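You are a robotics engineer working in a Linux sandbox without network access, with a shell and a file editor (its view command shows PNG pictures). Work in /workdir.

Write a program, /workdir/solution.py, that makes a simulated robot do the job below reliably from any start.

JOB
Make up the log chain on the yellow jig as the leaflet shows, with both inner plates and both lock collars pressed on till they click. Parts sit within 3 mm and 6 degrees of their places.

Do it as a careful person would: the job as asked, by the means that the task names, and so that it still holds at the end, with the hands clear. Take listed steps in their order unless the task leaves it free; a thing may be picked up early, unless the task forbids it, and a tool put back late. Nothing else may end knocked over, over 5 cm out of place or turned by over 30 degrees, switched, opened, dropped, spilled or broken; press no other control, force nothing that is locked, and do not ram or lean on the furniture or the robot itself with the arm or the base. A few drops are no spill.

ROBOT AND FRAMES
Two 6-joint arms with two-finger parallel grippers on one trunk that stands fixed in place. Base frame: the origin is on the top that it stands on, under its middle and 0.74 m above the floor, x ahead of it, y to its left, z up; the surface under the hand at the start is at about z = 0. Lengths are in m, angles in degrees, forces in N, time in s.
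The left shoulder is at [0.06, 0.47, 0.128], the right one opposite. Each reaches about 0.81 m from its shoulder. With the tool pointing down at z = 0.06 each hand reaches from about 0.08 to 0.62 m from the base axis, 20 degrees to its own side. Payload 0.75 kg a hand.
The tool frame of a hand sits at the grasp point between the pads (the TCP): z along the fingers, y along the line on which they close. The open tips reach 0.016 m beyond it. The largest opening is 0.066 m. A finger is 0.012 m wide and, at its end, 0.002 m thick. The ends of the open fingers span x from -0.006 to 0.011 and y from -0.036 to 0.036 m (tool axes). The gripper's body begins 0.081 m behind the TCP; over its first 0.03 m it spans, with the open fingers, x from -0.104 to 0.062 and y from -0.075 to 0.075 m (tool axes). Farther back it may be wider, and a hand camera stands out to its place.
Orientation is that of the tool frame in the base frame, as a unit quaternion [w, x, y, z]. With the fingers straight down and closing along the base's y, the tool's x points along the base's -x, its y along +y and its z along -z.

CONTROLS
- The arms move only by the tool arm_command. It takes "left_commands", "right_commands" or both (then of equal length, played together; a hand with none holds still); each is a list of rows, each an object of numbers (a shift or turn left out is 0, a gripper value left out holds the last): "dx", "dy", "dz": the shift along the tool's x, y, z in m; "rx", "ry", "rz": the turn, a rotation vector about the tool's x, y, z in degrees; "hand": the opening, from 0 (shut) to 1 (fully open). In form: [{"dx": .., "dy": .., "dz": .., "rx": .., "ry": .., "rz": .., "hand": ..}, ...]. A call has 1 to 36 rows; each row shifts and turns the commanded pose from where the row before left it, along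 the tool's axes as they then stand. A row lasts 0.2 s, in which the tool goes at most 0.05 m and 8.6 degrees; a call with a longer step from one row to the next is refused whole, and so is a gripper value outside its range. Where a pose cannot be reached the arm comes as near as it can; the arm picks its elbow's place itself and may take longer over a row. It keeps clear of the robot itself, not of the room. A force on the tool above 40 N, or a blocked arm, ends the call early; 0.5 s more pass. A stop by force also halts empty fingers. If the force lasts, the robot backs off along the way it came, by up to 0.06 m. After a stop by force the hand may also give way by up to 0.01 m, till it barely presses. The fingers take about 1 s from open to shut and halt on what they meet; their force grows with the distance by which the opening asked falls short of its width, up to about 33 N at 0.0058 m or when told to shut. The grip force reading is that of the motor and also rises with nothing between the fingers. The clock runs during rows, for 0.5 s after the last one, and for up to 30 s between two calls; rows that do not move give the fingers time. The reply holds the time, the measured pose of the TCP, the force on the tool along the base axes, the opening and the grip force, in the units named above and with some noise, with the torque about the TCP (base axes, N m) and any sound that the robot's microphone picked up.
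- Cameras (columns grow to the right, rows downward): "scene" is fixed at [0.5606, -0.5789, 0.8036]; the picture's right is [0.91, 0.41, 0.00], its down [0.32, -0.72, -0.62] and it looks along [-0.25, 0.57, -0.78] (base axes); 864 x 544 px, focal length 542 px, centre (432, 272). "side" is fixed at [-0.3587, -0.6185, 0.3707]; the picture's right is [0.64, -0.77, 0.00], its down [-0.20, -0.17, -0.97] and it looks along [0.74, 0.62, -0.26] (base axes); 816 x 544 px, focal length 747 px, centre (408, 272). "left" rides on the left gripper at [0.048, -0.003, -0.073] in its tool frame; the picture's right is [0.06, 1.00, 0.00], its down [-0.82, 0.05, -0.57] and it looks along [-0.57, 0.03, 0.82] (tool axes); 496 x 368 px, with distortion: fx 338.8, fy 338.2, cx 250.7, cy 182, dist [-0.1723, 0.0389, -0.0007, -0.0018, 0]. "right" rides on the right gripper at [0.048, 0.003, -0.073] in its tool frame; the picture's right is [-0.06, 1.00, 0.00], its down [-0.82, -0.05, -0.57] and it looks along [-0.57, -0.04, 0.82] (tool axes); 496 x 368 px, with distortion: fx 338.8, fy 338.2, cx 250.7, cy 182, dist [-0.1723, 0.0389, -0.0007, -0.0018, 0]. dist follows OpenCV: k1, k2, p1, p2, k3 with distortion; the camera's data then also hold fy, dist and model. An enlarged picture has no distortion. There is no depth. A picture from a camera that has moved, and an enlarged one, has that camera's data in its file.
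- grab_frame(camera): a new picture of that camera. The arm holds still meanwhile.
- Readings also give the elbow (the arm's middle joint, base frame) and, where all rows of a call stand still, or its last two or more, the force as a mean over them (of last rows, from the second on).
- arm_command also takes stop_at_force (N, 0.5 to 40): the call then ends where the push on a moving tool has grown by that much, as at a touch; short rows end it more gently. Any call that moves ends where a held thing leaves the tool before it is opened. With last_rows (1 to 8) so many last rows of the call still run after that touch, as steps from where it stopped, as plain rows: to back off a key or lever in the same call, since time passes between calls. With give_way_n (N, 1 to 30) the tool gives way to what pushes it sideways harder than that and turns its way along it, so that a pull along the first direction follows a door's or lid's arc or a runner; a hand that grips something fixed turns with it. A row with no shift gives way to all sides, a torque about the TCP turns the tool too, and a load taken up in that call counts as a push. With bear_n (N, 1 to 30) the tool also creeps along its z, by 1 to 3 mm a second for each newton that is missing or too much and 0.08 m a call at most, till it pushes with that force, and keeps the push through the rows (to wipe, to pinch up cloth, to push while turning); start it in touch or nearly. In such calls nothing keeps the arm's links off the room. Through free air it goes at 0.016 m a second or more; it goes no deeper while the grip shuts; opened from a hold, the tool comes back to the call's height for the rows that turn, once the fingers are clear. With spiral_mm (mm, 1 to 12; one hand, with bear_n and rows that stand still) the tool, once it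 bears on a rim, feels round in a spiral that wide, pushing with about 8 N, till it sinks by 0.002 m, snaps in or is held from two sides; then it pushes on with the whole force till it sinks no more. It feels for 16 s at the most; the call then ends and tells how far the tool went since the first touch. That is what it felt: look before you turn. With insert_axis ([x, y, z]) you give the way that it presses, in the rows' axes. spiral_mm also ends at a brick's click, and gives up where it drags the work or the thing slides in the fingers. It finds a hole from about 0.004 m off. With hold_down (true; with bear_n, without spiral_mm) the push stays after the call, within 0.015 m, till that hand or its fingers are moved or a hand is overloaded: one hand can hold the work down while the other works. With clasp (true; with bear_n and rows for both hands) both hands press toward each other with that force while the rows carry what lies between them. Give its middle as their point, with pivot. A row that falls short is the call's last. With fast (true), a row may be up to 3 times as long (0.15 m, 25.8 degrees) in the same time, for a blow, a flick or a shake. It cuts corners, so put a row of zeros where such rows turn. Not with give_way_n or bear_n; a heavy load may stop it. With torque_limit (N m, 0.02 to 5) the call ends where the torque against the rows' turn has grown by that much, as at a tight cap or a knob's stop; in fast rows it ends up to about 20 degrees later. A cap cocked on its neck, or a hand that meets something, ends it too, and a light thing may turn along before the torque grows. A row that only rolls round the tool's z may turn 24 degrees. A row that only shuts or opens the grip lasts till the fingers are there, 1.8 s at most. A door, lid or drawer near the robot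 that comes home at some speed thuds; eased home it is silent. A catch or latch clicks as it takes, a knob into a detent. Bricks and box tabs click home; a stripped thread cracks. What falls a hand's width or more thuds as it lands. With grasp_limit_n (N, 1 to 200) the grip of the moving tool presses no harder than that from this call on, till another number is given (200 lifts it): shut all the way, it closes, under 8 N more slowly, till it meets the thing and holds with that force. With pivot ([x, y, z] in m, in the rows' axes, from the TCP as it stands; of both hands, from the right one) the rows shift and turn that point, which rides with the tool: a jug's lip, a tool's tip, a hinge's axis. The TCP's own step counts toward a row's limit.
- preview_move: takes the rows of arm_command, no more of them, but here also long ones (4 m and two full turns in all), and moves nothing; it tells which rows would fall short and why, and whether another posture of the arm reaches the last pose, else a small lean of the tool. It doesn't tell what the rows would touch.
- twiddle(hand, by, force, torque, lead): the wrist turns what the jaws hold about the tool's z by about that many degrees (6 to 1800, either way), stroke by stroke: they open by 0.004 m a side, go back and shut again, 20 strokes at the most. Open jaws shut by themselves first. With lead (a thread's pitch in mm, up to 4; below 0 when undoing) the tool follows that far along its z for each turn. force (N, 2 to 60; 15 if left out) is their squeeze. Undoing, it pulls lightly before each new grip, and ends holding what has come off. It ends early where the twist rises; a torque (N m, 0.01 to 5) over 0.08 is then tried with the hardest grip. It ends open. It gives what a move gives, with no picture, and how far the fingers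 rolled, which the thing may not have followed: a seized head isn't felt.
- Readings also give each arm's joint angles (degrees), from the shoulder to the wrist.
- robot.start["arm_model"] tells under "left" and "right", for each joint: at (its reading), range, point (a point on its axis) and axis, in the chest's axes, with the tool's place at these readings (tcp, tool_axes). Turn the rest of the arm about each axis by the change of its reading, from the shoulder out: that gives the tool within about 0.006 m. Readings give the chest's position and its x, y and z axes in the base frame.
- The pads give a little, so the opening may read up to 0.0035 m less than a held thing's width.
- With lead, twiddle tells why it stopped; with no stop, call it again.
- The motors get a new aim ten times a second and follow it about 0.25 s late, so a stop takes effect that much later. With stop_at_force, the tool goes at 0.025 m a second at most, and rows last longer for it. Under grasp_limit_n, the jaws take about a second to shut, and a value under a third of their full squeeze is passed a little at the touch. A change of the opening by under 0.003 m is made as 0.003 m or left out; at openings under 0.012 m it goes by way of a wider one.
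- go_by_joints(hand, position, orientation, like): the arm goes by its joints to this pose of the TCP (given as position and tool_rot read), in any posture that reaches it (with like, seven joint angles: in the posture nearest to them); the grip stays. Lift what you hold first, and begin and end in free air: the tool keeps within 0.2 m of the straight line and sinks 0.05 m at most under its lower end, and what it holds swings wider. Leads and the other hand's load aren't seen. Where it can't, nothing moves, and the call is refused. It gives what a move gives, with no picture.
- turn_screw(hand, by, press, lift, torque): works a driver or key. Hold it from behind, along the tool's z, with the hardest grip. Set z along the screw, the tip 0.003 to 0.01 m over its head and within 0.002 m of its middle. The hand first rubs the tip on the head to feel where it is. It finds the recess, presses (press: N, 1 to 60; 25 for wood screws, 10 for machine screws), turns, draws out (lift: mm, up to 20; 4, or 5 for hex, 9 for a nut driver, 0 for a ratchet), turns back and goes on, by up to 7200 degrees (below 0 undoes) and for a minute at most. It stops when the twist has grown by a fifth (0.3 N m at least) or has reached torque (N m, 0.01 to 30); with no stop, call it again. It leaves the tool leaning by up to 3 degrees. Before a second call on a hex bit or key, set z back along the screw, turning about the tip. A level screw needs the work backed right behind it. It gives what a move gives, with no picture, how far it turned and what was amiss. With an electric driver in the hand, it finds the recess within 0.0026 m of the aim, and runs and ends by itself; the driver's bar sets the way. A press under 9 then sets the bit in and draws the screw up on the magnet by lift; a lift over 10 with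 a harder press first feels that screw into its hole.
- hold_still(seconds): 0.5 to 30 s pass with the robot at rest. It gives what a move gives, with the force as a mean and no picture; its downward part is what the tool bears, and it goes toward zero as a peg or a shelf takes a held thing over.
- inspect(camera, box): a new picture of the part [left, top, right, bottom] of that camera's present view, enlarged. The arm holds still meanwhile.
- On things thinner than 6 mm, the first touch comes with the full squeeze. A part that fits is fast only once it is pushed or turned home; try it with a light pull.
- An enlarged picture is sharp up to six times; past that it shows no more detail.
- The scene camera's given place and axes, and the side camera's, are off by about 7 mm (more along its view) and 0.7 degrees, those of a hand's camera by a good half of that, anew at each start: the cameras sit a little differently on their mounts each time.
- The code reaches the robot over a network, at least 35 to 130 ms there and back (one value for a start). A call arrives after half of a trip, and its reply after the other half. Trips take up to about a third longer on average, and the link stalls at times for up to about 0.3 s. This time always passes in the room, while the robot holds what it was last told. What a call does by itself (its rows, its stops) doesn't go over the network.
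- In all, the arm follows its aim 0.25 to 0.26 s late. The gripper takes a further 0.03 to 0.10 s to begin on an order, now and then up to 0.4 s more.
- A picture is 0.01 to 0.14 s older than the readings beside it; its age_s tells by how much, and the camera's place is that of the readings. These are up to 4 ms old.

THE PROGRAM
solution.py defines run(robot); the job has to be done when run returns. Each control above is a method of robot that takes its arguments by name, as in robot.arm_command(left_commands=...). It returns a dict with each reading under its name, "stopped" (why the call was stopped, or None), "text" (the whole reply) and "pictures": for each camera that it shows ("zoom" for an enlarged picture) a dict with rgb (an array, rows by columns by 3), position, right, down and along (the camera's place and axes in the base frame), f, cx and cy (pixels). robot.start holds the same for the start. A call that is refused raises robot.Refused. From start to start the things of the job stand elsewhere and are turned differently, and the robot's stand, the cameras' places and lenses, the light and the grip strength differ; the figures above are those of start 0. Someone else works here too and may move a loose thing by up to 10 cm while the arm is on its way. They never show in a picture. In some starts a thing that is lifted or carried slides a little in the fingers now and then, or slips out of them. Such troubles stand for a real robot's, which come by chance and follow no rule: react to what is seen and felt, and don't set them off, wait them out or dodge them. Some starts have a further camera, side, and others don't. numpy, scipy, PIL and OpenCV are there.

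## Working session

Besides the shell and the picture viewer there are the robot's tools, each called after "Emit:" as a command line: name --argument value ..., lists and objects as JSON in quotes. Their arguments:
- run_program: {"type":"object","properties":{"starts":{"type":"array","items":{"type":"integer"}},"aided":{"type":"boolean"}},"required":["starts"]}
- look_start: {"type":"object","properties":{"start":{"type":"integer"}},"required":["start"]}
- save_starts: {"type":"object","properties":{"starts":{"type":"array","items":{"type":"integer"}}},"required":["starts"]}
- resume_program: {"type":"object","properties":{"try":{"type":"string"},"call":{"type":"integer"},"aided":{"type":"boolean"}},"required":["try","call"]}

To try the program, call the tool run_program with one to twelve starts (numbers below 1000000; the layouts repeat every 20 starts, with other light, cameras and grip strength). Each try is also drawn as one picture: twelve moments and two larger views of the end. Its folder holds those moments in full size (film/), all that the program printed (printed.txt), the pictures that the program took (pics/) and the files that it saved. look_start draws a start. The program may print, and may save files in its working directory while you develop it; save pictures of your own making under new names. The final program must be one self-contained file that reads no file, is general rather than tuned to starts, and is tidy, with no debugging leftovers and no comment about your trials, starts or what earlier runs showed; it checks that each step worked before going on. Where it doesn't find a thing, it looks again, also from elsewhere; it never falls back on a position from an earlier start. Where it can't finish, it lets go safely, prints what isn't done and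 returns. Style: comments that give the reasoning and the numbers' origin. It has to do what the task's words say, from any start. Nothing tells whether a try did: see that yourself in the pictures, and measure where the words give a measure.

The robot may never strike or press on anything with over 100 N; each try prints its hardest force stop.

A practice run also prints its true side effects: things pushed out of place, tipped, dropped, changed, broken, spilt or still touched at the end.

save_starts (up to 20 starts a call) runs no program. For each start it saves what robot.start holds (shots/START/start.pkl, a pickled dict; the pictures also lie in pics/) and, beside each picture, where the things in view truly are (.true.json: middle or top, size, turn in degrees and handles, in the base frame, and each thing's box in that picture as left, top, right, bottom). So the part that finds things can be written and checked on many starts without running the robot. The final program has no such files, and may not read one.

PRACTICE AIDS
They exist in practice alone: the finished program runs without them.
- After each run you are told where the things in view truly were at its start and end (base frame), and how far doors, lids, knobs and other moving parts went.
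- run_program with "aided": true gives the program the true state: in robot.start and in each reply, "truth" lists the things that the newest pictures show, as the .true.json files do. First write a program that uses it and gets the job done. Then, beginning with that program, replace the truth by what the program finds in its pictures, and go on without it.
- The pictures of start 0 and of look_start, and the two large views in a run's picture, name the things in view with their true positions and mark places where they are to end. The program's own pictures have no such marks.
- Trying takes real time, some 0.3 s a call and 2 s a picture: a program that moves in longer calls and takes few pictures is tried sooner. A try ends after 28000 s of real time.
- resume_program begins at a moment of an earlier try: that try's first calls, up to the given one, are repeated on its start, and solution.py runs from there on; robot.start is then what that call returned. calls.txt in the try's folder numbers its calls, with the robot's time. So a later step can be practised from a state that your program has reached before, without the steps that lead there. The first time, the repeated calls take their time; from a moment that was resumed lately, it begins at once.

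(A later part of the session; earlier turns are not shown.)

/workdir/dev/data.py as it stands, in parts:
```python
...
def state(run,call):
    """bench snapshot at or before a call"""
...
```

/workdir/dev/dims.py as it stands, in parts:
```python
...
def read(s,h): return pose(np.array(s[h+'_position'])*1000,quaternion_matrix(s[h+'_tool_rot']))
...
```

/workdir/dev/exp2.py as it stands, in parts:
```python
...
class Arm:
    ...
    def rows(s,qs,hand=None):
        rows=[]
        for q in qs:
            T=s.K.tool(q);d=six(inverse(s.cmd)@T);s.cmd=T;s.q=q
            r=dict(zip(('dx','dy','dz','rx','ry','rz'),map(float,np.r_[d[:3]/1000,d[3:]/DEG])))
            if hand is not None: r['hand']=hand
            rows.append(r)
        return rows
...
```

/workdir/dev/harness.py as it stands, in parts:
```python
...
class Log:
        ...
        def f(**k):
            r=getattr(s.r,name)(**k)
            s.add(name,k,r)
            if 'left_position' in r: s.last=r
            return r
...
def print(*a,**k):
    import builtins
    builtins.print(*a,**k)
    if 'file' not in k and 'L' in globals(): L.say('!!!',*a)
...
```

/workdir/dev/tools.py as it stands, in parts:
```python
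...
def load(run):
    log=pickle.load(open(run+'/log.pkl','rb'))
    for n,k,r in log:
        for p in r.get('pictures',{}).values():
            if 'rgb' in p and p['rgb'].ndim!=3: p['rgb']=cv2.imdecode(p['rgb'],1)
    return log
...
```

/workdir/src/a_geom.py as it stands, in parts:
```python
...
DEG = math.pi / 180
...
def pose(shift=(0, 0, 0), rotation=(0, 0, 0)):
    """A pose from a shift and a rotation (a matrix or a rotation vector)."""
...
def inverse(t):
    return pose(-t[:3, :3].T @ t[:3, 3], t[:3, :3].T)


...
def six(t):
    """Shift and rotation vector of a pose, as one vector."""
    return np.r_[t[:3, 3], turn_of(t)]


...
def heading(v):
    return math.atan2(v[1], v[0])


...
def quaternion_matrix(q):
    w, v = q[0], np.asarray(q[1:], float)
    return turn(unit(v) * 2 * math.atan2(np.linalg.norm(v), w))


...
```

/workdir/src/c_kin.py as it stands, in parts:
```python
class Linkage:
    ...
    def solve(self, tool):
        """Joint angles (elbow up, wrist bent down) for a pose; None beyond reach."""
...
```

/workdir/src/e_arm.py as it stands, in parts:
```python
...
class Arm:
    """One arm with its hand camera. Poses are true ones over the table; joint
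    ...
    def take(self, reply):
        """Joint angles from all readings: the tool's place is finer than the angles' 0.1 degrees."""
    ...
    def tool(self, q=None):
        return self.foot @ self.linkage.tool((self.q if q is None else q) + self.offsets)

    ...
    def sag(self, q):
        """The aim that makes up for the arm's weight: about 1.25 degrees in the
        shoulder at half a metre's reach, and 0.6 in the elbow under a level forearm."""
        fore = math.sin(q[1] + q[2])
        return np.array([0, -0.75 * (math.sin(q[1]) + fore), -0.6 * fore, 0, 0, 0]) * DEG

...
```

```bash
cd /workdir; cat dev/boot.py dev/data.py; cat tmp/w1.py; ls runs/019_start22 | head -30; cat mk.sh
```

```text
import glob as _g
for _f in sorted(_g.glob('/workdir/src/*.py')): exec(open(_f).read())
exec(open('/workdir/dev/tools.py').read())
def runs13(): return sorted(glob.glob('/workdir/runs/01[23]_start*'),key=lambda r:int(r.split('start')[1]))
def open_run(run):
    log=load(run);notes=pickle.load(open(run+'/notes.pkl','rb'))
    class R: start=log[0][2]
    arms={}
    for n in notes:
        if n[1]=='errors':
            a=Arm(R,n[2]);a.adopt(n[3]);arms[n[2]]=a;jig=n[4]
    return log,notes,arms,jig
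def hand_view(log,a,i,q):
    v=View(log[i][2]['pictures']['zoom'],a.tool(q)@a.mount);v.q=q;v.blinds=[Body(finger_shape(66),a.tool(q))];return v
def true_jig(truth):
    t=[t for t in truth if t['name']=='sanding arbor'][0]
    return pose([t['centre'][0]*1000+50,t['centre'][1]*1000+400,0],-Z*90*DEG)
def true_body(t):
    c=np.array(t['centre'])*1000;S=SHAPES[t['name']];mid=(S.corners.min(0)+S.corners.max(0))/2
    b=Body(S,pose(c,Z*t['yaw']*DEG)@pose(-mid));b.name=t['name'];b.tilt=t['tilt']
    if t['tilt']==0: b.pose[2,3]=t['foot_top_z'][0]*1000
    return b
def all_truth(log,notes):
    seen={}
    for t in log[0][2]['truth']+sum([n[2] for n in notes if n[1]=='scene'],[]): seen[t['name'],round(t['centre'][0]*1000),round(t['centre'][1]*1000)]=t
    return list(seen.values())
def true_jig(truth):
    t=[t for t in truth if t['name']=='sanding arbor'][0]
    return pose([t['centre'][0]*1000+50,t['centre'][1]*1000+405,0],-Z*90*DEG)
def scene_views(log,notes):
    return [View(p,camera_pose(p)) for p in [log[n[0]][2]['pictures']['zoom'] for n in notes if n[1]=='scene']]
NAME={'pin link':PIN_LINK,'bush link':BUSH_LINK,'chain roller':ROLLER,'inner plate':INNER_PLATE,'brass shim':SHIM,'spur plate':SPUR_PLATE,'lock collar':COLLAR}
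SHAPES={k:v.shape for k,v in NAME.items()}
def middle(kind,T): return carry(T,(kind.shape.corners.min(0)+kind.shape.corners.max(0))/2)
def open2(run):
    log=load(run);notes=pickle.load(open(run+'/notes.pkl','rb'));tab={n[2]:n[5] for n in notes if n[1]=='errors'};V={}
    st=[n[6] for n in notes if n[1]=='errors']
    for n in notes:
        if n[1]=='look':
            v=View(log[n[0]][2]['pictures']['zoom'],n[3],tab.get(n[2]));v.blinds=[Body(finger_shape(round(n[5],1)),n[4])];v.side=n[2];V[n[0]]=v
        if n[1]=='scene':
            v=View(log[n[0]][2]['pictures']['zoom'],n[2],st[0] if st else None);v.side='scene';V[n[0]]=v
    jig=[Body(JIG,n[4]) for n in notes if n[1]=='errors']
    return log,notes,V,jig[0] if jig else None
def survey_views(notes,V):
    out=[]
    for n in notes:
        if n[1]=='errors': out+=[V[i] for i in V if n[0]<i<=n[0]+15 and V[i].side==n[2]][:7]
    return out
def state(run,call):
    """bench snapshot at or before a call"""
    class L0: pass
    SH=[JIG,*PARTS,*FIXTURES,*[k.shape for k in PARTS+FIXTURES],*[h for k in PARTS for h in k.holds]]
    class Up(pickle.Unpickler):
        def persistent_load(s,i): return None if i=='L' else globals()[i[1:]] if isinstance(i,str) else SH[i]
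    n=max(k for k in (int(f.split('_')[-1][:-4]) for f in glob.glob(run+'/state_*.pkl')) if k<=call)
    return Up(open(f'{run}/state_{n}.pkl','rb')).load()
exec(open('/workdir/dev/boot.py').read());exec(open('dev/data.py').read())
ims=[]
for a in sys.argv[1:]:
    r,cs=a.split(':');log,notes,V,jig=open2('runs/'+r)
    for c in map(int,cs.split(',')):
        c=max(k for k in V if k<=c)
        im=V[c].rgb.copy();im=cv2.resize(im,None,fx=500/im.shape[1],fy=500/im.shape[1],interpolation=cv2.INTER_AREA);cv2.putText(im,f'{r} {c}',(3,14),0,.5,(255,0,0),1,16);ims.append(im)
sheet(ims,'tmp/a.png',3)
calls.txt
film
film.png
log.pkl
notes.pkl
pics
printed.txt
solution.py
state_104.pkl
state_106.pkl
state_157.pkl
state_197.pkl
state_237.pkl
state_277.pkl
state_283.pkl
state_307.pkl
state_363.pkl
state_403.pkl
state_443.pkl
state_483.pkl
state_523.pkl
state_529.pkl
state_543.pkl
state_557.pkl
state_571.pkl
state_585.pkl
state_622.pkl
state_637.pkl
state_691.pkl
state_697.pkl
#!/bin/bash
cd /workdir; cat src/*.py dev/harness.py "$@" > solution.py; python3 -c "import solution"; rm -rf __pycache__
```

```bash
cd /workdir; cat > tmp/t22.py <<'E'
exec(open('/workdir/dev/boot.py').read());exec(open('dev/data.py').read())
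np.set_printoptions(precision=1,suppress=True,linewidth=200)
run='runs/019_start22'
log=load(run);B=state(run,104);a=B.arms[0]
print([ (f.kind.name,f.pose[:3,3].round(),round(heading(f.pose[:3,0])/DEG)) for f in B.fixtures], B.jig.pose[:3,3], a.foot[:3,3],a.offsets/DEG, a.linkage.shoulder)
for i in (103,105,106,107,109,110,111,112,114,116,118,119):
    n,k,r=log[i]
    print(i,n,{kk:(len(v) if isinstance(v,list) else v) for kk,v in k.items()}, r.get('left_joint angles'),r.get('left_position'),r.get('left_elbow'),r.get('left_force'),r['clock'] if 'clock' in r else '')
print(log[105][2]['text'])
print(log[106][1]);print(log[106][2]['text'])
# planned path
T=a.linkage.tool(a.aim)
for j,row in enumerate(log[105][1]['left_commands']):
    T=T@pose([row.get(x,0)*1000 for x in('dx','dy','dz')],np.array([row.get(x,0) for x in('rx','ry','rz')])*DEG)
    print(j+1,T[:3,3],a.linkage.solve(T)/DEG)
E
OPENBLAS_NUM_THREADS=1 python3 tmp/t22.py
```

```text
[('leaflet', array([541.,   5.,  -0.]), 0), ('shim rails', array([464.,  28.,   0.]), -90), ('plate rails', array([ 360., -262.,    0.]), 0), ('tool stand', array([ 303., -431.,    0.]), -90)] [353.7 -27.   -0. ] [-2.6 -4.9 -1. ] [-0.   0.  -0.   1.4  0.6 -3.2] [ 59.9 470.  128.1]
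103 arm_command {'left_commands': 5} [51.1, 40.8, 0.0, 49.2, 10.5, 79.2, -132.7] [0.3956, -0.0026, 0.1234] [0.211, 0.282, 0.3161] [1.6, -2.1, -2.1] 206.0
105 arm_command {'left_commands': 24} [63.2, -22.2, 0.0, 134.3, 1.7, 67.9, 37.7] [0.1543, 0.2714, 0.1155] [0.0339, 0.522, 0.4279] [-0.7, 1.6, -1.3] 211.8
106 go_by_joints {'hand': 'left', 'position': 3, 'like': 7, 'orientation': 4} [63.2, -22.2, 0.0, 134.3, 1.6, 67.8, 37.6] [0.1548, 0.271, 0.1157] [0.0339, 0.522, 0.4279] [0.3, -0.6, -0.8] 212.6
107 arm_command {'left_commands': 3} [63.2, -22.2, 0.0, 135.1, 1.6, 67.9, 39.6] [0.1526, 0.2755, 0.1115] [0.0339, 0.522, 0.4279] [5.6, -12.0, -2.7] 214.0
109 arm_command {'left_commands': 5} [49.6, -13.8, 0.0, 136.1, 1.2, 57.9, 18.8] [0.2125, 0.2859, 0.0733] [0.0511, 0.4801, 0.434] [0.9, -2.1, 2.2] 217.0
110 arm_command {'left_commands': 8} [49.3, -11.3, 0.0, 137.4, 1.1, 55.0, 18.9] [0.2127, 0.2874, 0.0574] [0.0601, 0.4702, 0.4341] [0.5, 0.5, 0.9] 219.2
111 arm_command {'left_commands': 8} [48.7, -13.5, 0.0, 138.8, 1.5, 54.9, 18.0] [0.21, 0.2931, 0.0604] [0.0521, 0.479, 0.434] [1.2, 0.0, 2.6] 221.4
112 arm_command {'left_commands': 8} [48.7, -13.7, 0.0, 138.9, 1.5, 54.8, 17.7] [0.2102, 0.293, 0.0611] [0.0509, 0.4801, 0.434] [1.5, -0.3, 1.7] 223.6
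114 arm_command {'left_commands': 8} [49.3, -10.5, 0.0, 141.1, 1.4, 49.1, 18.9] [0.2093, 0.2911, 0.0389] [0.063, 0.467, 0.434] [0.1, -0.3, 1.9] 226.8
116 arm_command {'left_commands': 6} [49.5, -14.5, 0.0, 138.2, 1.1, 56.5, 19.4] [0.2077, 0.2922, 0.0671] [0.0492, 0.483, 0.4332] [0.0, 0.0, -4.1] 229.9
118 arm_command {'left_commands': 25} [57.7, 43.1, 0.0, 45.9, 0.8, 91.5, -125.7] [0.3492, 0.0061, 0.1117] [0.193, 0.2602, 0.3059] [-5.4, 10.0, -3.7] 236.3
119 arm_command {'left_commands': 8} [57.8, 42.7, 0.0, 47.4, 0.6, 89.1, -125.9] [0.3508, 0.0035, 0.1077] [0.1918, 0.261, 0.308] [2.5, -0.6, 4.6] 238.8
clock: 211.8
left_position: [0.1543, 0.2714, 0.1155]
left_tool_rot: [-0.01, 0.215, 0.976, -0.009]
left_force: [-0.7, 1.6, -1.3]
left_wrist_torque: [0.09, 0.0, 0.05]
left_gripper_width: 0.0661
left_grasp_force: 0.0
left_joint angles: [63.2, -22.2, 0.0, 134.3, 1.7, 67.9, 37.7]
left_elbow: [0.0339, 0.522, 0.4279]
right_position: [0.3306, -0.4717, 0.2103]
right_tool_rot: [0.003, 0.0, 1.0, -0.001]
right_force: [0.1, 0.3, 0.4]
right_wrist_torque: [0.01, -0.02, -0.01]
right_gripper_width: 0.0661
right_grasp_force: 0.0
right_joint angles: [-0.3, -16.7, 0.0, 111.0, -0.1, 85.5, -0.3]
right_elbow: [0.0309, -0.47, 0.4321]
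left joints allow a turn about the tool's z of: [210.0, -130.0]
the left upper arm leant on something, up to 34 N
chest position: [0.0001, 0.0, 0.1281]
chest axes: [[1.0, 0.0, 0.0], [0.0, 1.0, 0.0], [0.0, 0.0, 1.0]]
hardest press of base, trunk or arm so far: 34 N
stops so far: 1
stopped in row 24 (left hand): the arm was blocked (upper arm on something outside); the commanded pose is now the measured one
{'hand': 'left', 'position': [0.15568339208148899, 0.2686538889513731, 0.12043977579571097], 'like': [63.2, -22.2, 0.0, 134.3, 1.7, 67.9, 37.7], 'orientation': [0.004259744664151395, -0.21501455288110327, -0.9764704044862, 0.016004555204459328]}
clock: 212.6
left_position: [0.1548, 0.271, 0.1157]
left_tool_rot: [-0.009, 0.216, 0.976, -0.009]
left_force: [0.3, -0.6, -0.8]
left_wrist_torque: [-0.06, 0.03, 0.01]
left_gripper_width: 0.0661
left_grasp_force: 0.1
left_joint angles: [63.2, -22.2, 0.0, 134.3, 1.6, 67.8, 37.6]
left_elbow: [0.0339, 0.522, 0.4279]
right_position: [0.3306, -0.4717, 0.2103]
right_tool_rot: [0.003, 0.0, 1.0, -0.001]
right_force: [-0.8, -0.3, 1.1]
right_wrist_torque: [0.0, 0.0, 0.02]
right_gripper_width: 0.0661
right_grasp_force: 0.0
right_joint angles: [-0.3, -16.7, 0.0, 111.0, -0.1, 85.5, -0.3]
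right_elbow: [0.0309, -0.47, 0.4321]
the left upper arm leant on something, up to 7 N
chest position: [0.0001, 0.0, 0.1281]
chest axes: [[1.0, 0.0, 0.0], [0.0, 1.0, 0.0], [0.0, 0.0, 1.0]]
hardest press of base, trunk or arm so far: 34 N
stops so far: 1
1 [392.5  -1.4 143. ] [-51.3  49.5  39.  -10.3  79.  129.5]
2 [381.6   5.9 148.9] [-51.9  46.5  42.9  -9.9  78.5 121.6]
3 [370.4  13.8 154.2] [-52.4  43.6  46.9  -9.5  77.9 113.6]
4 [359.   22.5 158.9] [-53.   40.6  50.9  -9.1  77.4 105.7]
5 [347.4  31.9 163. ] [-53.5  37.6  54.9  -8.7  76.9  97.8]
6 [335.7  41.9 166.5] [-54.1  34.7  58.9  -8.3  76.4  89.9]
7 [323.8  52.6 169.3] [-54.6  31.7  62.9  -7.8  75.8  82. ]
8 [311.9  63.9 171.4] [-55.2  28.7  66.9  -7.4  75.3  74. ]
9 [300.   75.8 172.9] [-55.7  25.8  70.8  -7.   74.8  66.1]
10 [288.   88.3 173.6] [-56.3  22.8  74.8  -6.6  74.3  58.2]
11 [276.1 101.3 173.6] [-56.8  19.9  78.8  -6.2  73.8  50.3]
12 [264.2 114.8 172.9] [-57.4  16.9  82.8  -5.8  73.2  42.4]
13 [252.5 128.8 171.5] [-58.   14.   86.8  -5.4  72.7  34.4]
14 [240.8 143.3 169.3] [-58.5  11.   90.8  -4.9  72.2  26.5]
15 [229.4 158.1 166.3] [-59.1   8.   94.8  -4.5  71.7  18.6]
16 [218.1 173.4 162.6] [-59.6   5.1  98.7  -4.1  71.2  10.7]
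17 [207.1 188.9 158.1] [-60.2   2.1 102.7  -3.7  70.6   2.8]
18 [196.2 204.8 152.8] [-60.7  -0.8 106.7  -3.3  70.1  -5.2]
19 [185.7 220.9 146.8] [-61.3  -3.8 110.7  -2.9  69.6 -13.1]
20 [175.5 237.2 140. ] [-61.8  -6.7 114.7  -2.5  69.1 -21. ]
21 [165.6 253.6 132.5] [-62.4  -9.7 118.7  -2.1  68.5 -28.9]
22 [156.  270.3 124.3] [-62.9 -12.6 122.7  -1.6  68.  -36.8]
23 [152.3 276.9 120.7] [-63.2 -13.8 124.3  -1.5  67.8 -40. ]
24 [152.3 276.9 120.7] [-63.2 -13.8 124.3  -1.5  67.8 -40. ]
```

View /workdir/runs/019_start22/film.png

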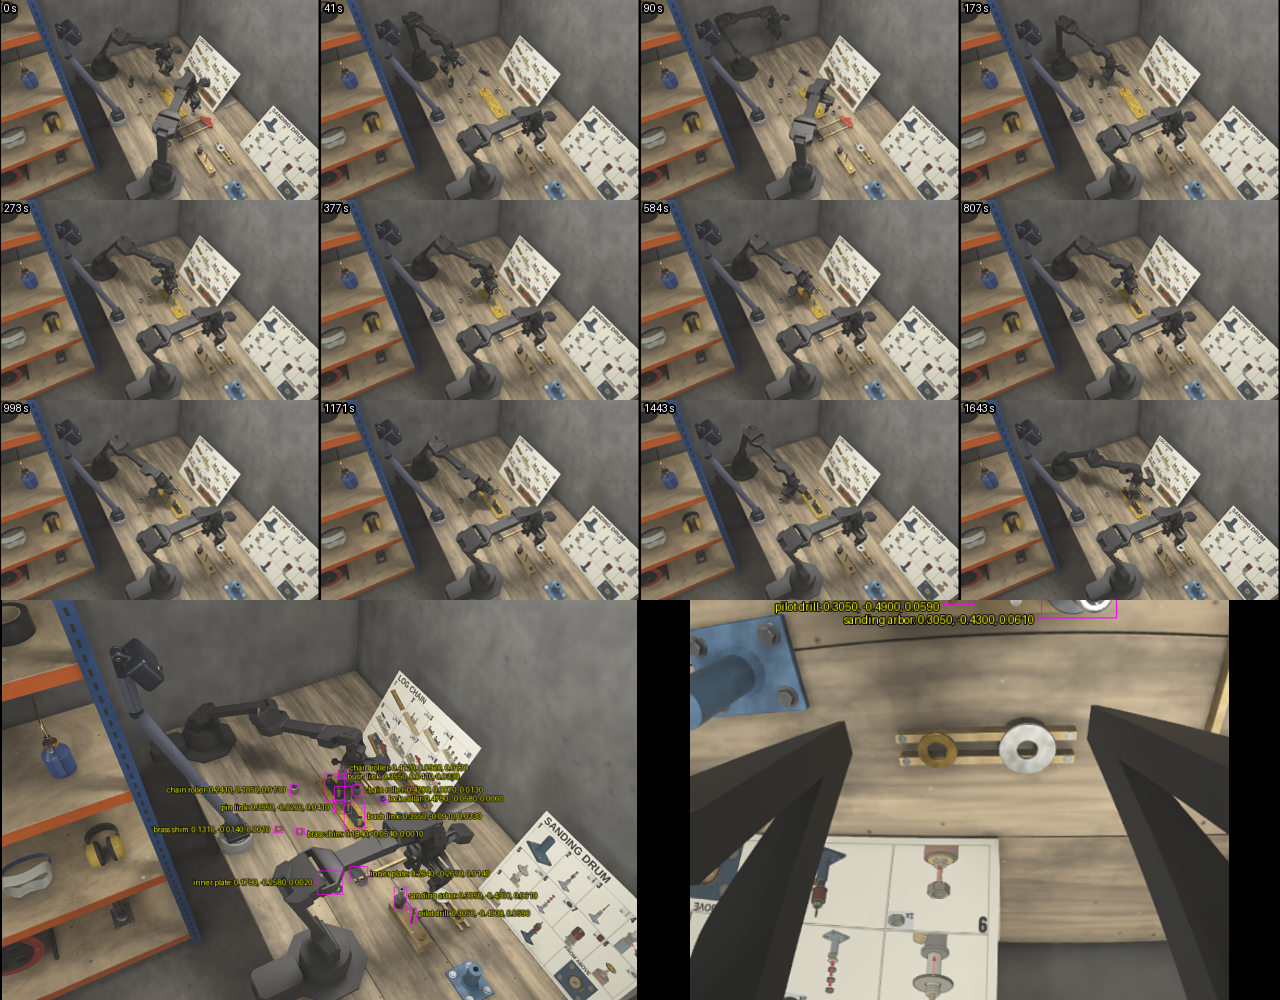

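```bash
cd /workdir; cat > tmp/t22b.py <<'E'
exec(open('/workdir/dev/boot.py').read());exec(open('dev/data.py').read())
np.set_printoptions(precision=1,suppress=True,linewidth=200)
run='runs/019_start22'
log=load(run);B=state(run,106);a=B.arms[0]
def rowp(row): return pose([row.get(x,0)*1000 for x in('dx','dy','dz')],np.array([row.get(x,0) for x in('rx','ry','rz')])*DEG)
T=a.linkage.tool(a.aim)
print('aim',a.aim/DEG,'q',a.q/DEG)
a.take(log[106][2]);M=a.linkage.tool(a.q)
a.take(log[105][2]);M0=a.linkage.tool(a.q)
for i in range(107,135):
    n,k,r=log[i]
    if n!='arm_command': continue
    for row in k['left_commands']: T=T@rowp(row);M=M@rowp(row);M0=M0@rowp(row)
    a.take(r)
    print(i,len(k['left_commands']),*[ (a.q+a.sag(a.q)-a.linkage.solve(X_))/DEG for X_ in (T,M,M0)],[l for l in r['text'].split('\n') if not l.startswith(('left_','right_','clock','chest','left joints','hardest','stops so'))])
E
OPENBLAS_NUM_THREADS=1 python3 tmp/t22b.py
cat > tmp/t_lean.py <<'E'
exec(open('/workdir/dev/boot.py').read())
import collections
for run in sorted(glob.glob('runs/01[4-9]_start*')):
    try: log=load(run)
    except Exception as e: continue
    out=collections.Counter();mx={'left':0,'right':0};bk={'left':0,'right':0}
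    for i,(n,k,r) in enumerate(log):
        for l in r.get('text','').split('\n'):
            if 'leant' in l or 'blocked' in l: out[l[:70]]+=1
        for s in mx:
            if s+'_joint angles' in r:
                q=r[s+'_joint angles'];b=300*math.sin(-q[1]*DEG);mx[s]=max(mx[s],b*math.sin(q[0]*DEG));bk[s]=max(bk[s],b*math.cos(q[0]*DEG))
    print(run,{k:round(v) for k,v in mx.items()},{k:round(v) for k,v in bk.items()},dict(out))
E
OPENBLAS_NUM_THREADS=1 python3 tmp/t_lean.py
```

```text
aim [-63.2 -11.5 122.5  -1.7  67.8 -37.7] q [-63.2 -10.9 123.1  -1.6  67.7 -37.6]
107 3 [-0.   2.4 -0.9 -0.1 -0.   0.4] [-0.   1.8 -1.4 -0.2  0.1  0.3] [-0.   1.8 -1.5 -0.1 -0.   0.4] ['the left upper arm leant on something, up to 38 N']
109 5 [-0.8  1.8 -1.2  0.3  0.2 -0.7] [-0.8  1.2 -1.7 -0.   0.4 -0.6] [-0.8  1.2 -1.8  0.   0.3 -0.5] ['the left upper arm leant on something, up to 43 N']
110 8 [-0.3  2.1 -1.6  0.4  0.4 -0.4] [-0.3  1.5 -2.1  0.   0.6 -0.3] [-0.3  1.5 -2.2  0.1  0.5 -0.2] []
111 8 [-0.2  1.9 -1.5  0.5  0.5 -0.2] [-0.3  1.3 -2.   0.1  0.7 -0.2] [-0.3  1.3 -2.   0.1  0.6 -0.1] []
112 8 [-0.1  1.7 -1.3  0.5  0.5  0.2] [-0.2  1.1 -1.8  0.1  0.7  0.3] [-0.2  1.1 -1.8  0.2  0.6  0.4] []
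114 8 [-0.6  1.8 -1.4  0.7  0.5 -0.5] [-0.7  1.1 -1.9  0.2  0.7 -0.4] [-0.7  1.1 -2.   0.3  0.6 -0.3] []
115 2 [-0.6  1.9 -1.5  0.7  0.5 -0.5] [-0.7  1.2 -2.   0.3  0.8 -0.4] [-0.7  1.3 -2.1  0.3  0.7 -0.3] []
116 6 [-0.6  2.8 -0.4  0.7  0.3 -0.6] [-0.6  2.2 -0.9  0.3  0.5 -0.6] [-0.6  2.2 -1.   0.4  0.4 -0.5] []
118 25 [-0.1  2.  -1.2  0.1  0.8 -0.2] [-0.1  1.8 -2.7 -0.1  1.6 -0.3] [-0.1  1.8 -3.  -0.1  1.6 -0.2] []
119 8 [ 0.   2.1 -2.4  0.3  0.9  0.3] [ 0.1  1.8 -3.8  0.1  1.6  0.3] [ 0.   1.8 -4.   0.2  1.7  0.3] []
121 12 [-0.   3.7 -2.6  0.2  1.1  0.3] [ 0.1  3.4 -4.   0.   1.7  0.3] [-0.   3.4 -4.2  0.1  1.8  0.3] []
122 12 [-0.2  2.8 -2.5  0.2  1.1  0.2] [-0.1  2.5 -3.8  0.   1.8  0.1] [-0.2  2.5 -4.1  0.1  1.9  0.2] []
123 12 [-0.1  3.3 -3.4  0.4  1.6  0.1] [ 0.   3.  -4.7  0.2  2.3  0. ] [-0.1  3.  -5.   0.3  2.3  0.1] []
124 12 [ 0.   3.1 -3.1  0.2  1.4  0.4] [ 0.1  2.8 -4.5 -0.   2.   0.3] [ 0.   2.9 -4.7  0.1  2.1  0.4] []
125 12 [-0.   3.6 -2.9  0.1  1.2  0.4] [ 0.   3.3 -4.2 -0.   1.9  0.4] [-0.   3.3 -4.5  0.   2.   0.4] []
127 12 [-0.1  3.9 -2.6  0.2  1.   0.3] [ 0.   3.6 -4.  -0.   1.7  0.2] [-0.1  3.6 -4.2  0.1  1.7  0.3] []
128 12 [ 0.1  2.8 -2.8  0.4  1.   0.2] [ 0.2  2.4 -4.1  0.2  1.6  0.1] [ 0.2  2.5 -4.4  0.2  1.7  0.2] []
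129 12 [ 0.1  3.6 -2.7  0.1  1.1  0.5] [ 0.2  3.3 -4.  -0.1  1.8  0.5] [ 0.1  3.3 -4.3 -0.   1.9  0.5] []
130 12 [-0.   3.5 -3.4  0.2  1.7  0.5] [ 0.1  3.1 -4.7 -0.   2.4  0.4] [-0.   3.2 -4.9  0.1  2.5  0.5] []
131 12 [-0.1  3.2 -3.6  0.3  1.7  0.3] [-0.   2.9 -4.9  0.1  2.3  0.3] [-0.1  2.9 -5.1  0.2  2.4  0.3] []
133 12 [-0.2  3.3 -3.9  0.3  1.9  0.4] [-0.1  3.  -5.2  0.1  2.6  0.4] [-0.2  3.1 -5.4  0.2  2.6  0.4] []
134 12 [-0.1  3.1 -3.5  0.3  1.6  0.3] [ 0.   2.8 -4.8  0.1  2.3  0.3] [-0.1  2.9 -5.1  0.2  2.3  0.3] []
runs/014_start10 {'left': 79, 'right': 103} {'left': 89, 'right': 98} {}
runs/014_start17 {'left': 99, 'right': 86} {'left': 94, 'right': 92} {}
runs/014_start19 {'left': 97, 'right': 87} {'left': 99, 'right': 87} {}
runs/014_start3 {'left': 101, 'right': 87} {'left': 117, 'right': 98} {}
runs/015_start19 {'left': 98, 'right': 88} {'left': 99, 'right': 87} {}
runs/015_start8 {'left': 95, 'right': 115} {'left': 108, 'right': 110} {}
runs/016_start0 {'left': 87, 'right': 94} {'left': 97, 'right': 87} {}
runs/016_start1 {'left': 114, 'right': 88} {'left': 96, 'right': 102} {}
runs/016_start2 {'left': 97, 'right': 77} {'left': 103, 'right': 85} {}
runs/016_start6 {'left': 73, 'right': 97} {'left': 88, 'right': 88} {}
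runs/017_start0 {'left': 86, 'right': 93} {'left': 95, 'right': 93} {}
runs/017_start1 {'left': 94, 'right': 91} {'left': 100, 'right': 107} {}
runs/017_start2 {'left': 99, 'right': 91} {'left': 105, 'right': 86} {}
runs/017_start6 {'left': 92, 'right': 96} {'left': 91, 'right': 88} {}
runs/018_start10 {'left': 79, 'right': 103} {'left': 92, 'right': 99} {}
runs/018_start11 {'left': 96, 'right': 90} {'left': 100, 'right': 99} {}
runs/018_start14 {'left': 81, 'right': 106} {'left': 90, 'right': 105} {}
runs/018_start15 {'left': 110, 'right': 95} {'left': 89, 'right': 101} {}
runs/018_start17 {'left': 100, 'right': 109} {'left': 96, 'right': 90} {}
runs/018_start18 {'left': 94, 'right': 85} {'left': 99, 'right': 90} {}
runs/018_start19 {'left': 98, 'right': 114} {'left': 109, 'right': 110} {}
runs/018_start3 {'left': 98, 'right': 87} {'left': 122, 'right': 96} {}
runs/018_start4 {'left': 98, 'right': 93} {'left': 121, 'right': 89} {}
runs/018_start5 {'left': 89, 'right': 95} {'left': 121, 'right': 94} {}
runs/018_start7 {'left': 119, 'right': 101} {'left': 102, 'right': 96} {}
runs/018_start8 {'left': 98, 'right': 114} {'left': 107, 'right': 105} {}
runs/019_start20 {'left': 99, 'right': 91} {'left': 105, 'right': 99} {}
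runs/019_start21 {'left': 115, 'right': 102} {'left': 89, 'right': 97} {}
runs/019_start22 {'left': 101, 'right': 97} {'left': 94, 'right': 93} {'the left upper arm leant on something, up to 34 N': 1, 'stopped in row 24 (left hand): the arm was blocked (upper arm on somet': 1, 'the left upper arm leant on something, up to 7 N': 1, 'the left upper arm leant on something, up to 38 N': 1, 'the left upper arm leant on something, up to 43 N': 1}
runs/019_start23 {'left': 97, 'right': 91} {'left': 96, 'right': 99} {}
runs/019_start26 {'left': 86, 'right': 96} {'left': 95, 'right': 96} {}
runs/019_start28 {'left': 98, 'right': 95} {'left': 110, 'right': 88} {}
runs/019_start29 {'left': 102, 'right': 81} {'left': 88, 'right': 87} {}
runs/019_start31 {'left': 101, 'right': 92} {'left': 97, 'right': 98} {}
runs/019_start32 {'left': 93, 'right': 95} {'left': 95, 'right': 104} {}
runs/019_start33 {'left': 86, 'right': 89} {'left': 89, 'right': 93} {}
runs/019_start36 {'left': 87, 'right': 83} {'left': 91, 'right': 89} {}
runs/019_start39 {'left': 96, 'right': 111} {'left': 86, 'right': 90} {}
```

```bash
cd /workdir; cat > tmp/t_res.py <<'E'
exec(open('/workdir/dev/boot.py').read());exec(open('dev/data.py').read())
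np.set_printoptions(precision=1,suppress=True,linewidth=200)
def rowp(row): return pose([row.get(x,0)*1000 for x in('dx','dy','dz')],np.array([row.get(x,0) for x in('rx','ry','rz')])*DEG)
for run in sorted(glob.glob('runs/019_start*')):
    log=load(run)
    class R: start=log[0][2]
    A={s:Arm(R,s) for s in('left','right')};T={};res=[]
    for i,(n,k,r) in enumerate(log):
        if n=='go_by_joints': T[k['hand']]=pose(np.array(k['position'])*1000,quaternion_matrix(k['orientation']))
        if n=='arm_command':
            s='left' if 'left_commands' in k else 'right';a=A[s];rows=k[s+'_commands']
            for row in rows: T[s]=T[s]@rowp(row)
            if len(rows)>2 and np.abs(six(rowp(rows[-1]))).max()<1e-6 and not r['stopped']:
                a.take(r);q=a.linkage.solve(T[s])
                if q is None: continue
                d=six(T[s]@inverse(pose(T[s][:3,3]))) 
                M=a.linkage.tool(a.q+a.sag(a.q))
                res.append(np.r_[(a.q+a.sag(a.q)-q)/DEG,np.linalg.norm(M[:3,3]-T[s][:3,3])])
    res=np.array(res);print(run,len(res),'med',np.median(np.abs(res),axis=0),'max',np.abs(res).max(axis=0))
E
OPENBLAS_NUM_THREADS=1 python3 tmp/t_res.py
cat > tmp/t_near.py <<'E'
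import json,glob,math
for s in range(20):
    out=[]
    for f in glob.glob(f'/workdir/shots/{s}/**/*.true.json',recursive=True):
        d=json.load(open(f))
        for t in (d if isinstance(d,list) else d.get('things',d)):
            if t['name'] in('pin link','bush link','chain roller','inner plate','brass shim','spur plate','lock collar'):
                c=t['centre'];out.append((round(1000*math.hypot(c[0]-.06,abs(c[1])-.47)),round(math.degrees(math.atan2(.47-abs(c[1]),c[0]-.06))),t['name']))
    print(s,sorted(set(out))[:3])
E
python3 tmp/t_near.py
```

```text
runs/019_start20 175 med [0.3 0.7 0.4 0.2 0.2 0.2 6.2] max [ 0.9  1.5  1.8  0.7  0.9  1.2 15.5]
runs/019_start21 185 med [0.5 0.6 0.4 0.2 0.2 0.4 6.7] max [ 1.5  1.7  2.4  0.8  1.1  1.5 17.6]
runs/019_start22 163 med [ 0.4  3.3  4.1  0.4  0.9  0.7 16.4] max [  9.5  51.4  84.    2.2  34.7  14.7 210.8]
runs/019_start23 187 med [0.2 0.6 0.8 0.1 0.5 0.3 6.5] max [ 0.9  1.9  2.4  0.7  1.5  1.  14.3]
runs/019_start26 156 med [0.3 0.6 0.4 0.1 0.2 0.3 5.1] max [ 0.7  1.6  1.9  0.6  0.7  1.5 11.9]
runs/019_start28 169 med [0.3 0.7 0.4 0.1 0.2 0.4 5.8] max [ 0.7  1.3  1.6  0.5  1.   1.1 12.9]
runs/019_start29 177 med [0.3 0.6 0.6 0.1 0.2 0.3 6. ] max [ 1.1  1.7  1.7  0.6  1.   1.2 12.9]
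runs/019_start31 156 med [0.3 0.6 0.4 0.2 0.3 0.4 5.1] max [ 0.9  1.9  2.2  0.7  1.2  1.1 12.2]
runs/019_start32 168 med [0.3 0.8 0.4 0.2 0.2 0.2 5.7] max [ 0.7  1.6  2.3  0.7  1.   1.  11.8]
runs/019_start33 161 med [0.3 0.7 0.4 0.1 0.2 0.3 6. ] max [ 0.9  1.2  1.8  0.6  0.8  0.9 12.7]
runs/019_start36 170 med [0.3 0.6 0.5 0.2 0.2 0.4 5.9] max [ 0.8  2.6  4.   0.7  1.9  1.2 14.4]
runs/019_start39 204 med [0.3 0.7 0.4 0.1 0.3 0.4 5.4] max [ 0.7  1.7  1.9  1.5  1.4  1.4 13.4]
0 [(276, 61, 'inner plate'), (327, 45, 'pin link'), (361, 53, 'brass shim')]
1 [(151, 43, 'pin link'), (299, 65, 'chain roller'), (323, 36, 'chain roller')]
2 [(243, 57, 'bush link'), (243, 61, 'inner plate'), (289, 45, 'inner plate')]
3 [(232, 93, 'pin link'), (240, 53, 'chain roller'), (303, 89, 'brass shim')]
4 [(231, 53, 'pin link'), (263, 89, 'chain roller'), (313, 55, 'inner plate')]
5 [(248, 19, 'chain roller'), (270, 44, 'pin link'), (346, 13, 'bush link')]
6 [(212, 76, 'bush link'), (265, 54, 'inner plate'), (280, 74, 'brass shim')]
7 [(153, 90, 'bush link'), (211, 45, 'bush link'), (265, 25, 'chain roller')]
8 [(193, 54, 'chain roller'), (260, 63, 'bush link'), (366, 31, 'brass shim')]
9 [(193, 54, 'bush link'), (325, 53, 'inner plate'), (359, 72, 'brass shim')]
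10 [(226, 62, 'inner plate'), (260, 46, 'pin link'), (312, 60, 'chain roller')]
11 [(229, 69, 'chain roller'), (299, 56, 'pin link'), (313, 60, 'inner plate')]
12 [(288, 70, 'chain roller'), (291, 56, 'pin link'), (348, 8, 'chain roller')]
13 [(210, 72, 'bush link'), (275, 75, 'chain roller'), (302, 52, 'inner plate')]
14 [(169, 31, 'pin link'), (243, 43, 'chain roller'), (312, 39, 'lock collar')]
15 [(183, 82, 'bush link'), (297, 56, 'bush link'), (333, 66, 'chain roller')]
16 [(255, 38, 'pin link'), (358, 69, 'brass shim'), (363, 47, 'inner plate')]
17 [(321, 80, 'chain roller'), (355, 79, 'bush link'), (362, 47, 'inner plate')]
18 [(192, 40, 'bush link'), (273, 59, 'chain roller'), (303, 55, 'inner plate')]
19 [(285, 48, 'inner plate'), (322, 57, 'bush link'), (367, 34, 'inner plate')]
```

```bash
cd /workdir; grep -n -m1 '!!!' runs/019_start23/trace.txt; awk '/advance bush link/{f=1} f' runs/019_start23/trace.txt | cut -c1-200 | head -130
```

```text
71:159 304s !!! bush link: it stops 2 mm short
105 205s === advance bush link 2
105 205s grip 0.06 left [361. 296.  20.] lean 1 partlean 1 gap 26.40 tips 25.21 q [-38.  21. 104.   7.  55. -18.] cpu 0.05
107 208s  close [('bush l', 0.65, 362.1, 295.6, 17.5, 0), ('roller', 0.71, 445.8, 306.8, 13.5, 0)]
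107 208s grip 0.05 left [362. 296.  18.] lean 0 partlean 0 gap 26.40 tips 23.00 q [-37.  22. 104.   6.  55. -17.] cpu 0.04
110 216s  settle 0.25
111 216s  last look [-0.76 -0.03  1.13]
112 219s  lower short 0.47 miss 1.82 F [ 1.3 -0.3  2.1]
113 220s  gap 0 -> 16.40 33.3
115 222s  in hand 0.58 [ 2.32 33.02 39.57] [  0.42  -0.26 -57.29] gap 16.40
115 222s placing (np.float64(0.07), array([313., 135.,  16.]))
117 227s  settle 1.78
118 227s  in hand 0.60 [ 2.32 33.02 39.57] [  0.42  -0.26 -57.29] gap 16.40
118 227s  chain 0.61 [0.71] drift [ 0.03 -0.1  -0.88] [ 0.17 -0.29  0.05]
118 227s  sight off [-1.24 -1.49 60.5  -1.01 -1.48 60.17]
120 233s  settle 0.57
121 233s  in hand 0.60 [ 2.32 33.02 39.57] [  0.42  -0.26 -57.29] gap 16.40
121 233s  chain 0.67 [0.71] drift [ 0.01  0.08 -0.99] [ 0.2  -0.21  0.06]
121 233s  sight off [ 0.39 -0.67 56.93  0.07 -0.68 56.96]
124 236s  lower short -0.03 miss 0.95 F [ 0.7 -0.1  0.7]
126 239s  lower short -0.82 miss 0.74 F [0.3 0.9 0.8]
129 243s  lower short 0.83 miss 0.52 F [ 0.6 -0.5  9.9]
130 244s  gap 23.40 -> 23.20 0.1
133 248s  chain 0.68 [0.71] drift [-0.2  -0.28  0.13] [-0.01 -0.13  0.06]
133 248s  verify 0.64 [-0.16  0.38  0.  ] [ 0.   -0.    0.07]
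133 248s === advance bush link 1
133 248s grip 4.03 right [128. -39.  16.] lean 20 partlean 0 gap 26.40 tips 21.35 q [73. 31. 93. 21. 60. 73.] cpu 0.28
136 255s  close [('inner ', np.float64(0.7), 206.4, -99.3, 9.7, 14), ('bush l', 0.62, 126.8, -37.1, 17.5, 0)]
136 255s grip 4.03 right [127. -37.  18.] lean 20 partlean 0 gap 26.40 tips 23.00 q [73. 31. 92. 20. 61. 74.] cpu 0.20
139 265s  settle 0.48
140 265s  last look [-0.57  0.69  0.62]
141 267s  lower short 0.39 miss 1.37 F [-0.5  1.3  2.3]
142 268s  gap 0 -> 16.40 33.2
144 270s  in hand 0.71 [-4.96 32.86 37.79] [ 19.73   0.14 -53.79] gap 16.40
144 270s placing (np.float64(2.49), array([313.,   3.,  16.]))
147 284s  settle 0.85
148 284s  in hand 0.76 [-4.96 32.86 37.79] [ 19.73   0.14 -53.79] gap 16.40
148 284s  chain 0.81 [0.85 0.72] drift [1.02 0.37 0.14] [ 0.02  0.08 -0.14]
148 284s  sight off [-0.57  0.42 59.98 -0.7   0.42 59.29]
150 290s  settle 0.14
151 290s  in hand 0.72 [-4.96 32.86 37.79] [ 19.73   0.14 -53.79] gap 16.40
151 290s  chain 0.81 [0.79 0.72] drift [0.93 0.3  0.05] [ 0.    0.1  -0.08]
151 290s  sight off [-0.07  0.04 55.42 -0.08  0.04 55.4 ]
153 293s  lower short 0.02 miss 0.61 F [ 1.2  7.3 -0.2]
157 298s  lower short 7.25 miss 0.75 F [0.8 1.3 0.9]
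158 301s  wiggle 3 at [-1.15  0.05  2.84] F [ 1.6  5.3 -0.6]
159 304s  wiggle 4.50 at [-0.76 -0.23  2.42] F [ 2.5  5.9 -0.4]
159 304s !!! bush link: it stops 2 mm short
160 307s === advance bush link 1
160 307s placing (np.float64(2.48), array([313.,   3.,  16.]))
162 310s  settle 0.40
163 310s  in hand 0.64 [-4.96 32.86 37.79] [ 19.73   0.14 -53.79] gap 16.40
163 310s  chain 0.81 [0.84 0.72] drift [0.94 0.42 0.42] [ 0.12 -0.07 -0.07]
163 310s  sight off [-0.23 -0.47 54.99 -1.26 -0.47 55.14]
164 313s  settle 0.66
165 313s  in hand 0.63 [-4.96 32.86 37.79] [ 19.73   0.14 -53.79] gap 16.40
165 313s  chain 0.81 [0.76 0.71] drift [0.72 0.32 0.02] [ 0.05  0.04 -0.05]
165 313s  sight off [ 0.59 -0.5  54.29  0.22 -0.51 54.39]
167 316s  lower short 0.33 miss 0.53 F [ 2.2  8.  -0.1]
171 321s  lower short 8.15 miss 0.94 F [0.5 1.7 0.8]
172 324s  wiggle 3 at [-0.25 -1.33  7.22] F [ 2.   5.5 -0.8]
173 327s  wiggle 4.50 at [ 0.62 -0.53  5.75] F [2.2 5.  0.1]
173 327s !!! bush link: it stops 6 mm short
174 329s === advance bush link 1
174 329s placing (np.float64(2.41), array([312.,   3.,  16.]))
176 333s  settle 1.14
177 333s  in hand 0.70 [-4.96 32.86 37.79] [ 19.73   0.14 -53.79] gap 16.40
177 333s  chain 0.81 [0.87 0.69] drift [0.76 0.18 0.15] [ 0.07  0.04 -0.05]
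177 333s  sight off [-0.58 -1.36 54.36 -0.77 -1.37 54.66]
181 345s  settle 0.71
182 345s  in hand 0.68 [-4.96 32.86 37.79] [ 19.73   0.14 -53.79] gap 16.40
182 345s  chain 0.81 [0.84 0.71] drift [ 0.86  0.18 -0.04] [ 0.05  0.06 -0.1 ]
182 345s  sight off [-0.65  0.26 54.67 -0.68  0.26 54.6 ]
186 349s  lower short 0.31 miss 0.31 F [ 0.8  1.2 -0.9]
190 354s  lower short 5.85 miss 0.11 F [0.8 2.2 1. ]
191 357s  wiggle 3 at [-1.1  -0.33  2.29] F [ 2.5  7.7 -0.6]
192 361s  wiggle 4.50 at [-0.55  0.33  4.66] F [1.  4.8 0.6]
192 361s !!! bush link: it stops 5 mm short
193 363s === advance bush link 1
193 363s placing (np.float64(2.4), array([312.,   3.,  16.]))
195 366s  settle 1.75
196 366s  in hand 0.72 [-4.74 32.36 38.59] [ 19.44   1.1  -53.89] gap 16.40
196 366s  chain 0.81 [0.9 0. ] drift [0.79 0.42 0.19] [ 0.07  0.07 -0.08]
196 366s  sight off [-1.55 -1.33 54.17 -0.92 -1.32 53.46]
198 372s  settle 0.27
199 372s  in hand 0.74 [-4.74 32.36 38.59] [ 19.44   1.1  -53.89] gap 16.40
199 372s  chain 0.82 [0.84 0.7 ] drift [0.65 0.07 0.31] [ 0.03  0.12 -0.04]
199 372s  sight off [ 0.3   0.31 55.63  0.28  0.31 55.27]
202 376s  lower short 0.21 miss 0.42 F [ 3.1  8.4 -0.2]
206 381s  lower short 8.96 miss 1.45 F [0.1 1.3 1.5]
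207 384s  wiggle 3 at [ 0.13 -0.81  6.88] F [ 0.  3. -1.]
208 388s  wiggle 4.50 at [ 1.01 -0.55  5.61] F [1.5 5.5 0. ]
208 388s !!! bush link: it stops 6 mm short
209 389s === advance bush link 1
209 389s placing (np.float64(2.62), array([312.,   3.,  16.]))
211 393s  settle 2.65
212 393s  in hand 0.71 [-4.74 32.36 38.59] [ 19.44   1.1  -53.89] gap 16.40
212 393s  chain 0.82 [0.9 0. ] drift [0.29 0.44 0.01] [ 0.06  0.1  -0.03]
212 393s  sight off [-1.37 -2.49 55.38 -1.84 -2.5  55.68]
214 399s  settle 0.24
215 399s  in hand 0.69 [-4.74 32.36 38.59] [ 19.44   1.1  -53.89] gap 16.40
215 399s  chain 0.82 [0.87 0.69] drift [0.7  0.36 0.17] [ 0.08  0.07 -0.07]
215 399s  sight off [-0.16 -0.02 56.99 -0.15 -0.02 56.73]
219 404s  lower short 2.17 miss 0.47 F [ 1.3  6.3 -0.2]
220 407s  wiggle 3 at [ 0.11 -0.89  3.58] F [ 2.2  4.8 -1. ]
221 410s  wiggle 4.50 at [ 1.5  -0.5   6.29] F [ 1.7  5.6 -0.1]
221 410s !!! bush link: it stops 6 mm short
222 412s === advance bush link 1
222 412s placing (np.float64(2.61), array([312.,   3.,  16.]))
224 415s  settle 2.00
225 415s  in hand 0.70 [-4.74 32.36 38.59] [ 19.44   1.1  -53.89] gap 16.40
225 415s  chain 0.82 [0.91 0.  ] drift [0.75 0.47 0.11] [ 0.08  0.07 -0.07]
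225 415s  sight off [-2.03 -1.83 55.18 -2.03 -1.83 55.29]
230 431s  settle 0.15
231 431s  in hand 0.68 [-4.74 32.36 38.59] [ 19.44   1.1  -53.89] gap 16.40
231 431s  chain 0.81 [0.76 0.7 ] drift [0.85 0.18 0.  ] [ 0.04  0.08 -0.08]
231 431s  sight off [-0.    0.26 53.99  0.01  0.26 54.08]
232 432s  lower short 0.42 miss 0.26 F [ 2.   7.5 -0.9]
236 437s  lower short 9.83 miss 1.86 F [0.6 0.  1.3]
237 440s  wiggle 3 at [ 0.06 -0.21  6.71] F [1.3 5.5 0.1]
238 444s  wiggle 4.50 at [ 0.88 -0.01  5.09] F [1.1 5.5 0.2]
238 444s !!! bush link: it stops 5 mm short
239 446s === advance bush link 1
239 446s placing (np.float64(2.61), array([312.,   3.,  16.]))
241 449s  settle 3.31
242 449s  in hand 0.73 [-4.11 32.05 39.21] [ 18.49   1.64 -54.21] gap 16.40
242 449s  chain 0.82 [0.9 0. ] drift [ 0.75  0.23 -0.11] [ 0.05  0.1  -0.08]
242 449s  sight off [-1.54 -2.78 55.88 -1.19 -2.78 55.31]
243 452s  settle 0.57
244 452s  in hand 0.77 [-4.11 32.05 39.21] [ 18.49   1.64 -54.21] gap 16.40
244 452s  chain 0.81 [0.89 0.  ] drift [0.76 0.19 0.18] [ 0.05  0.06 -0.05]
```

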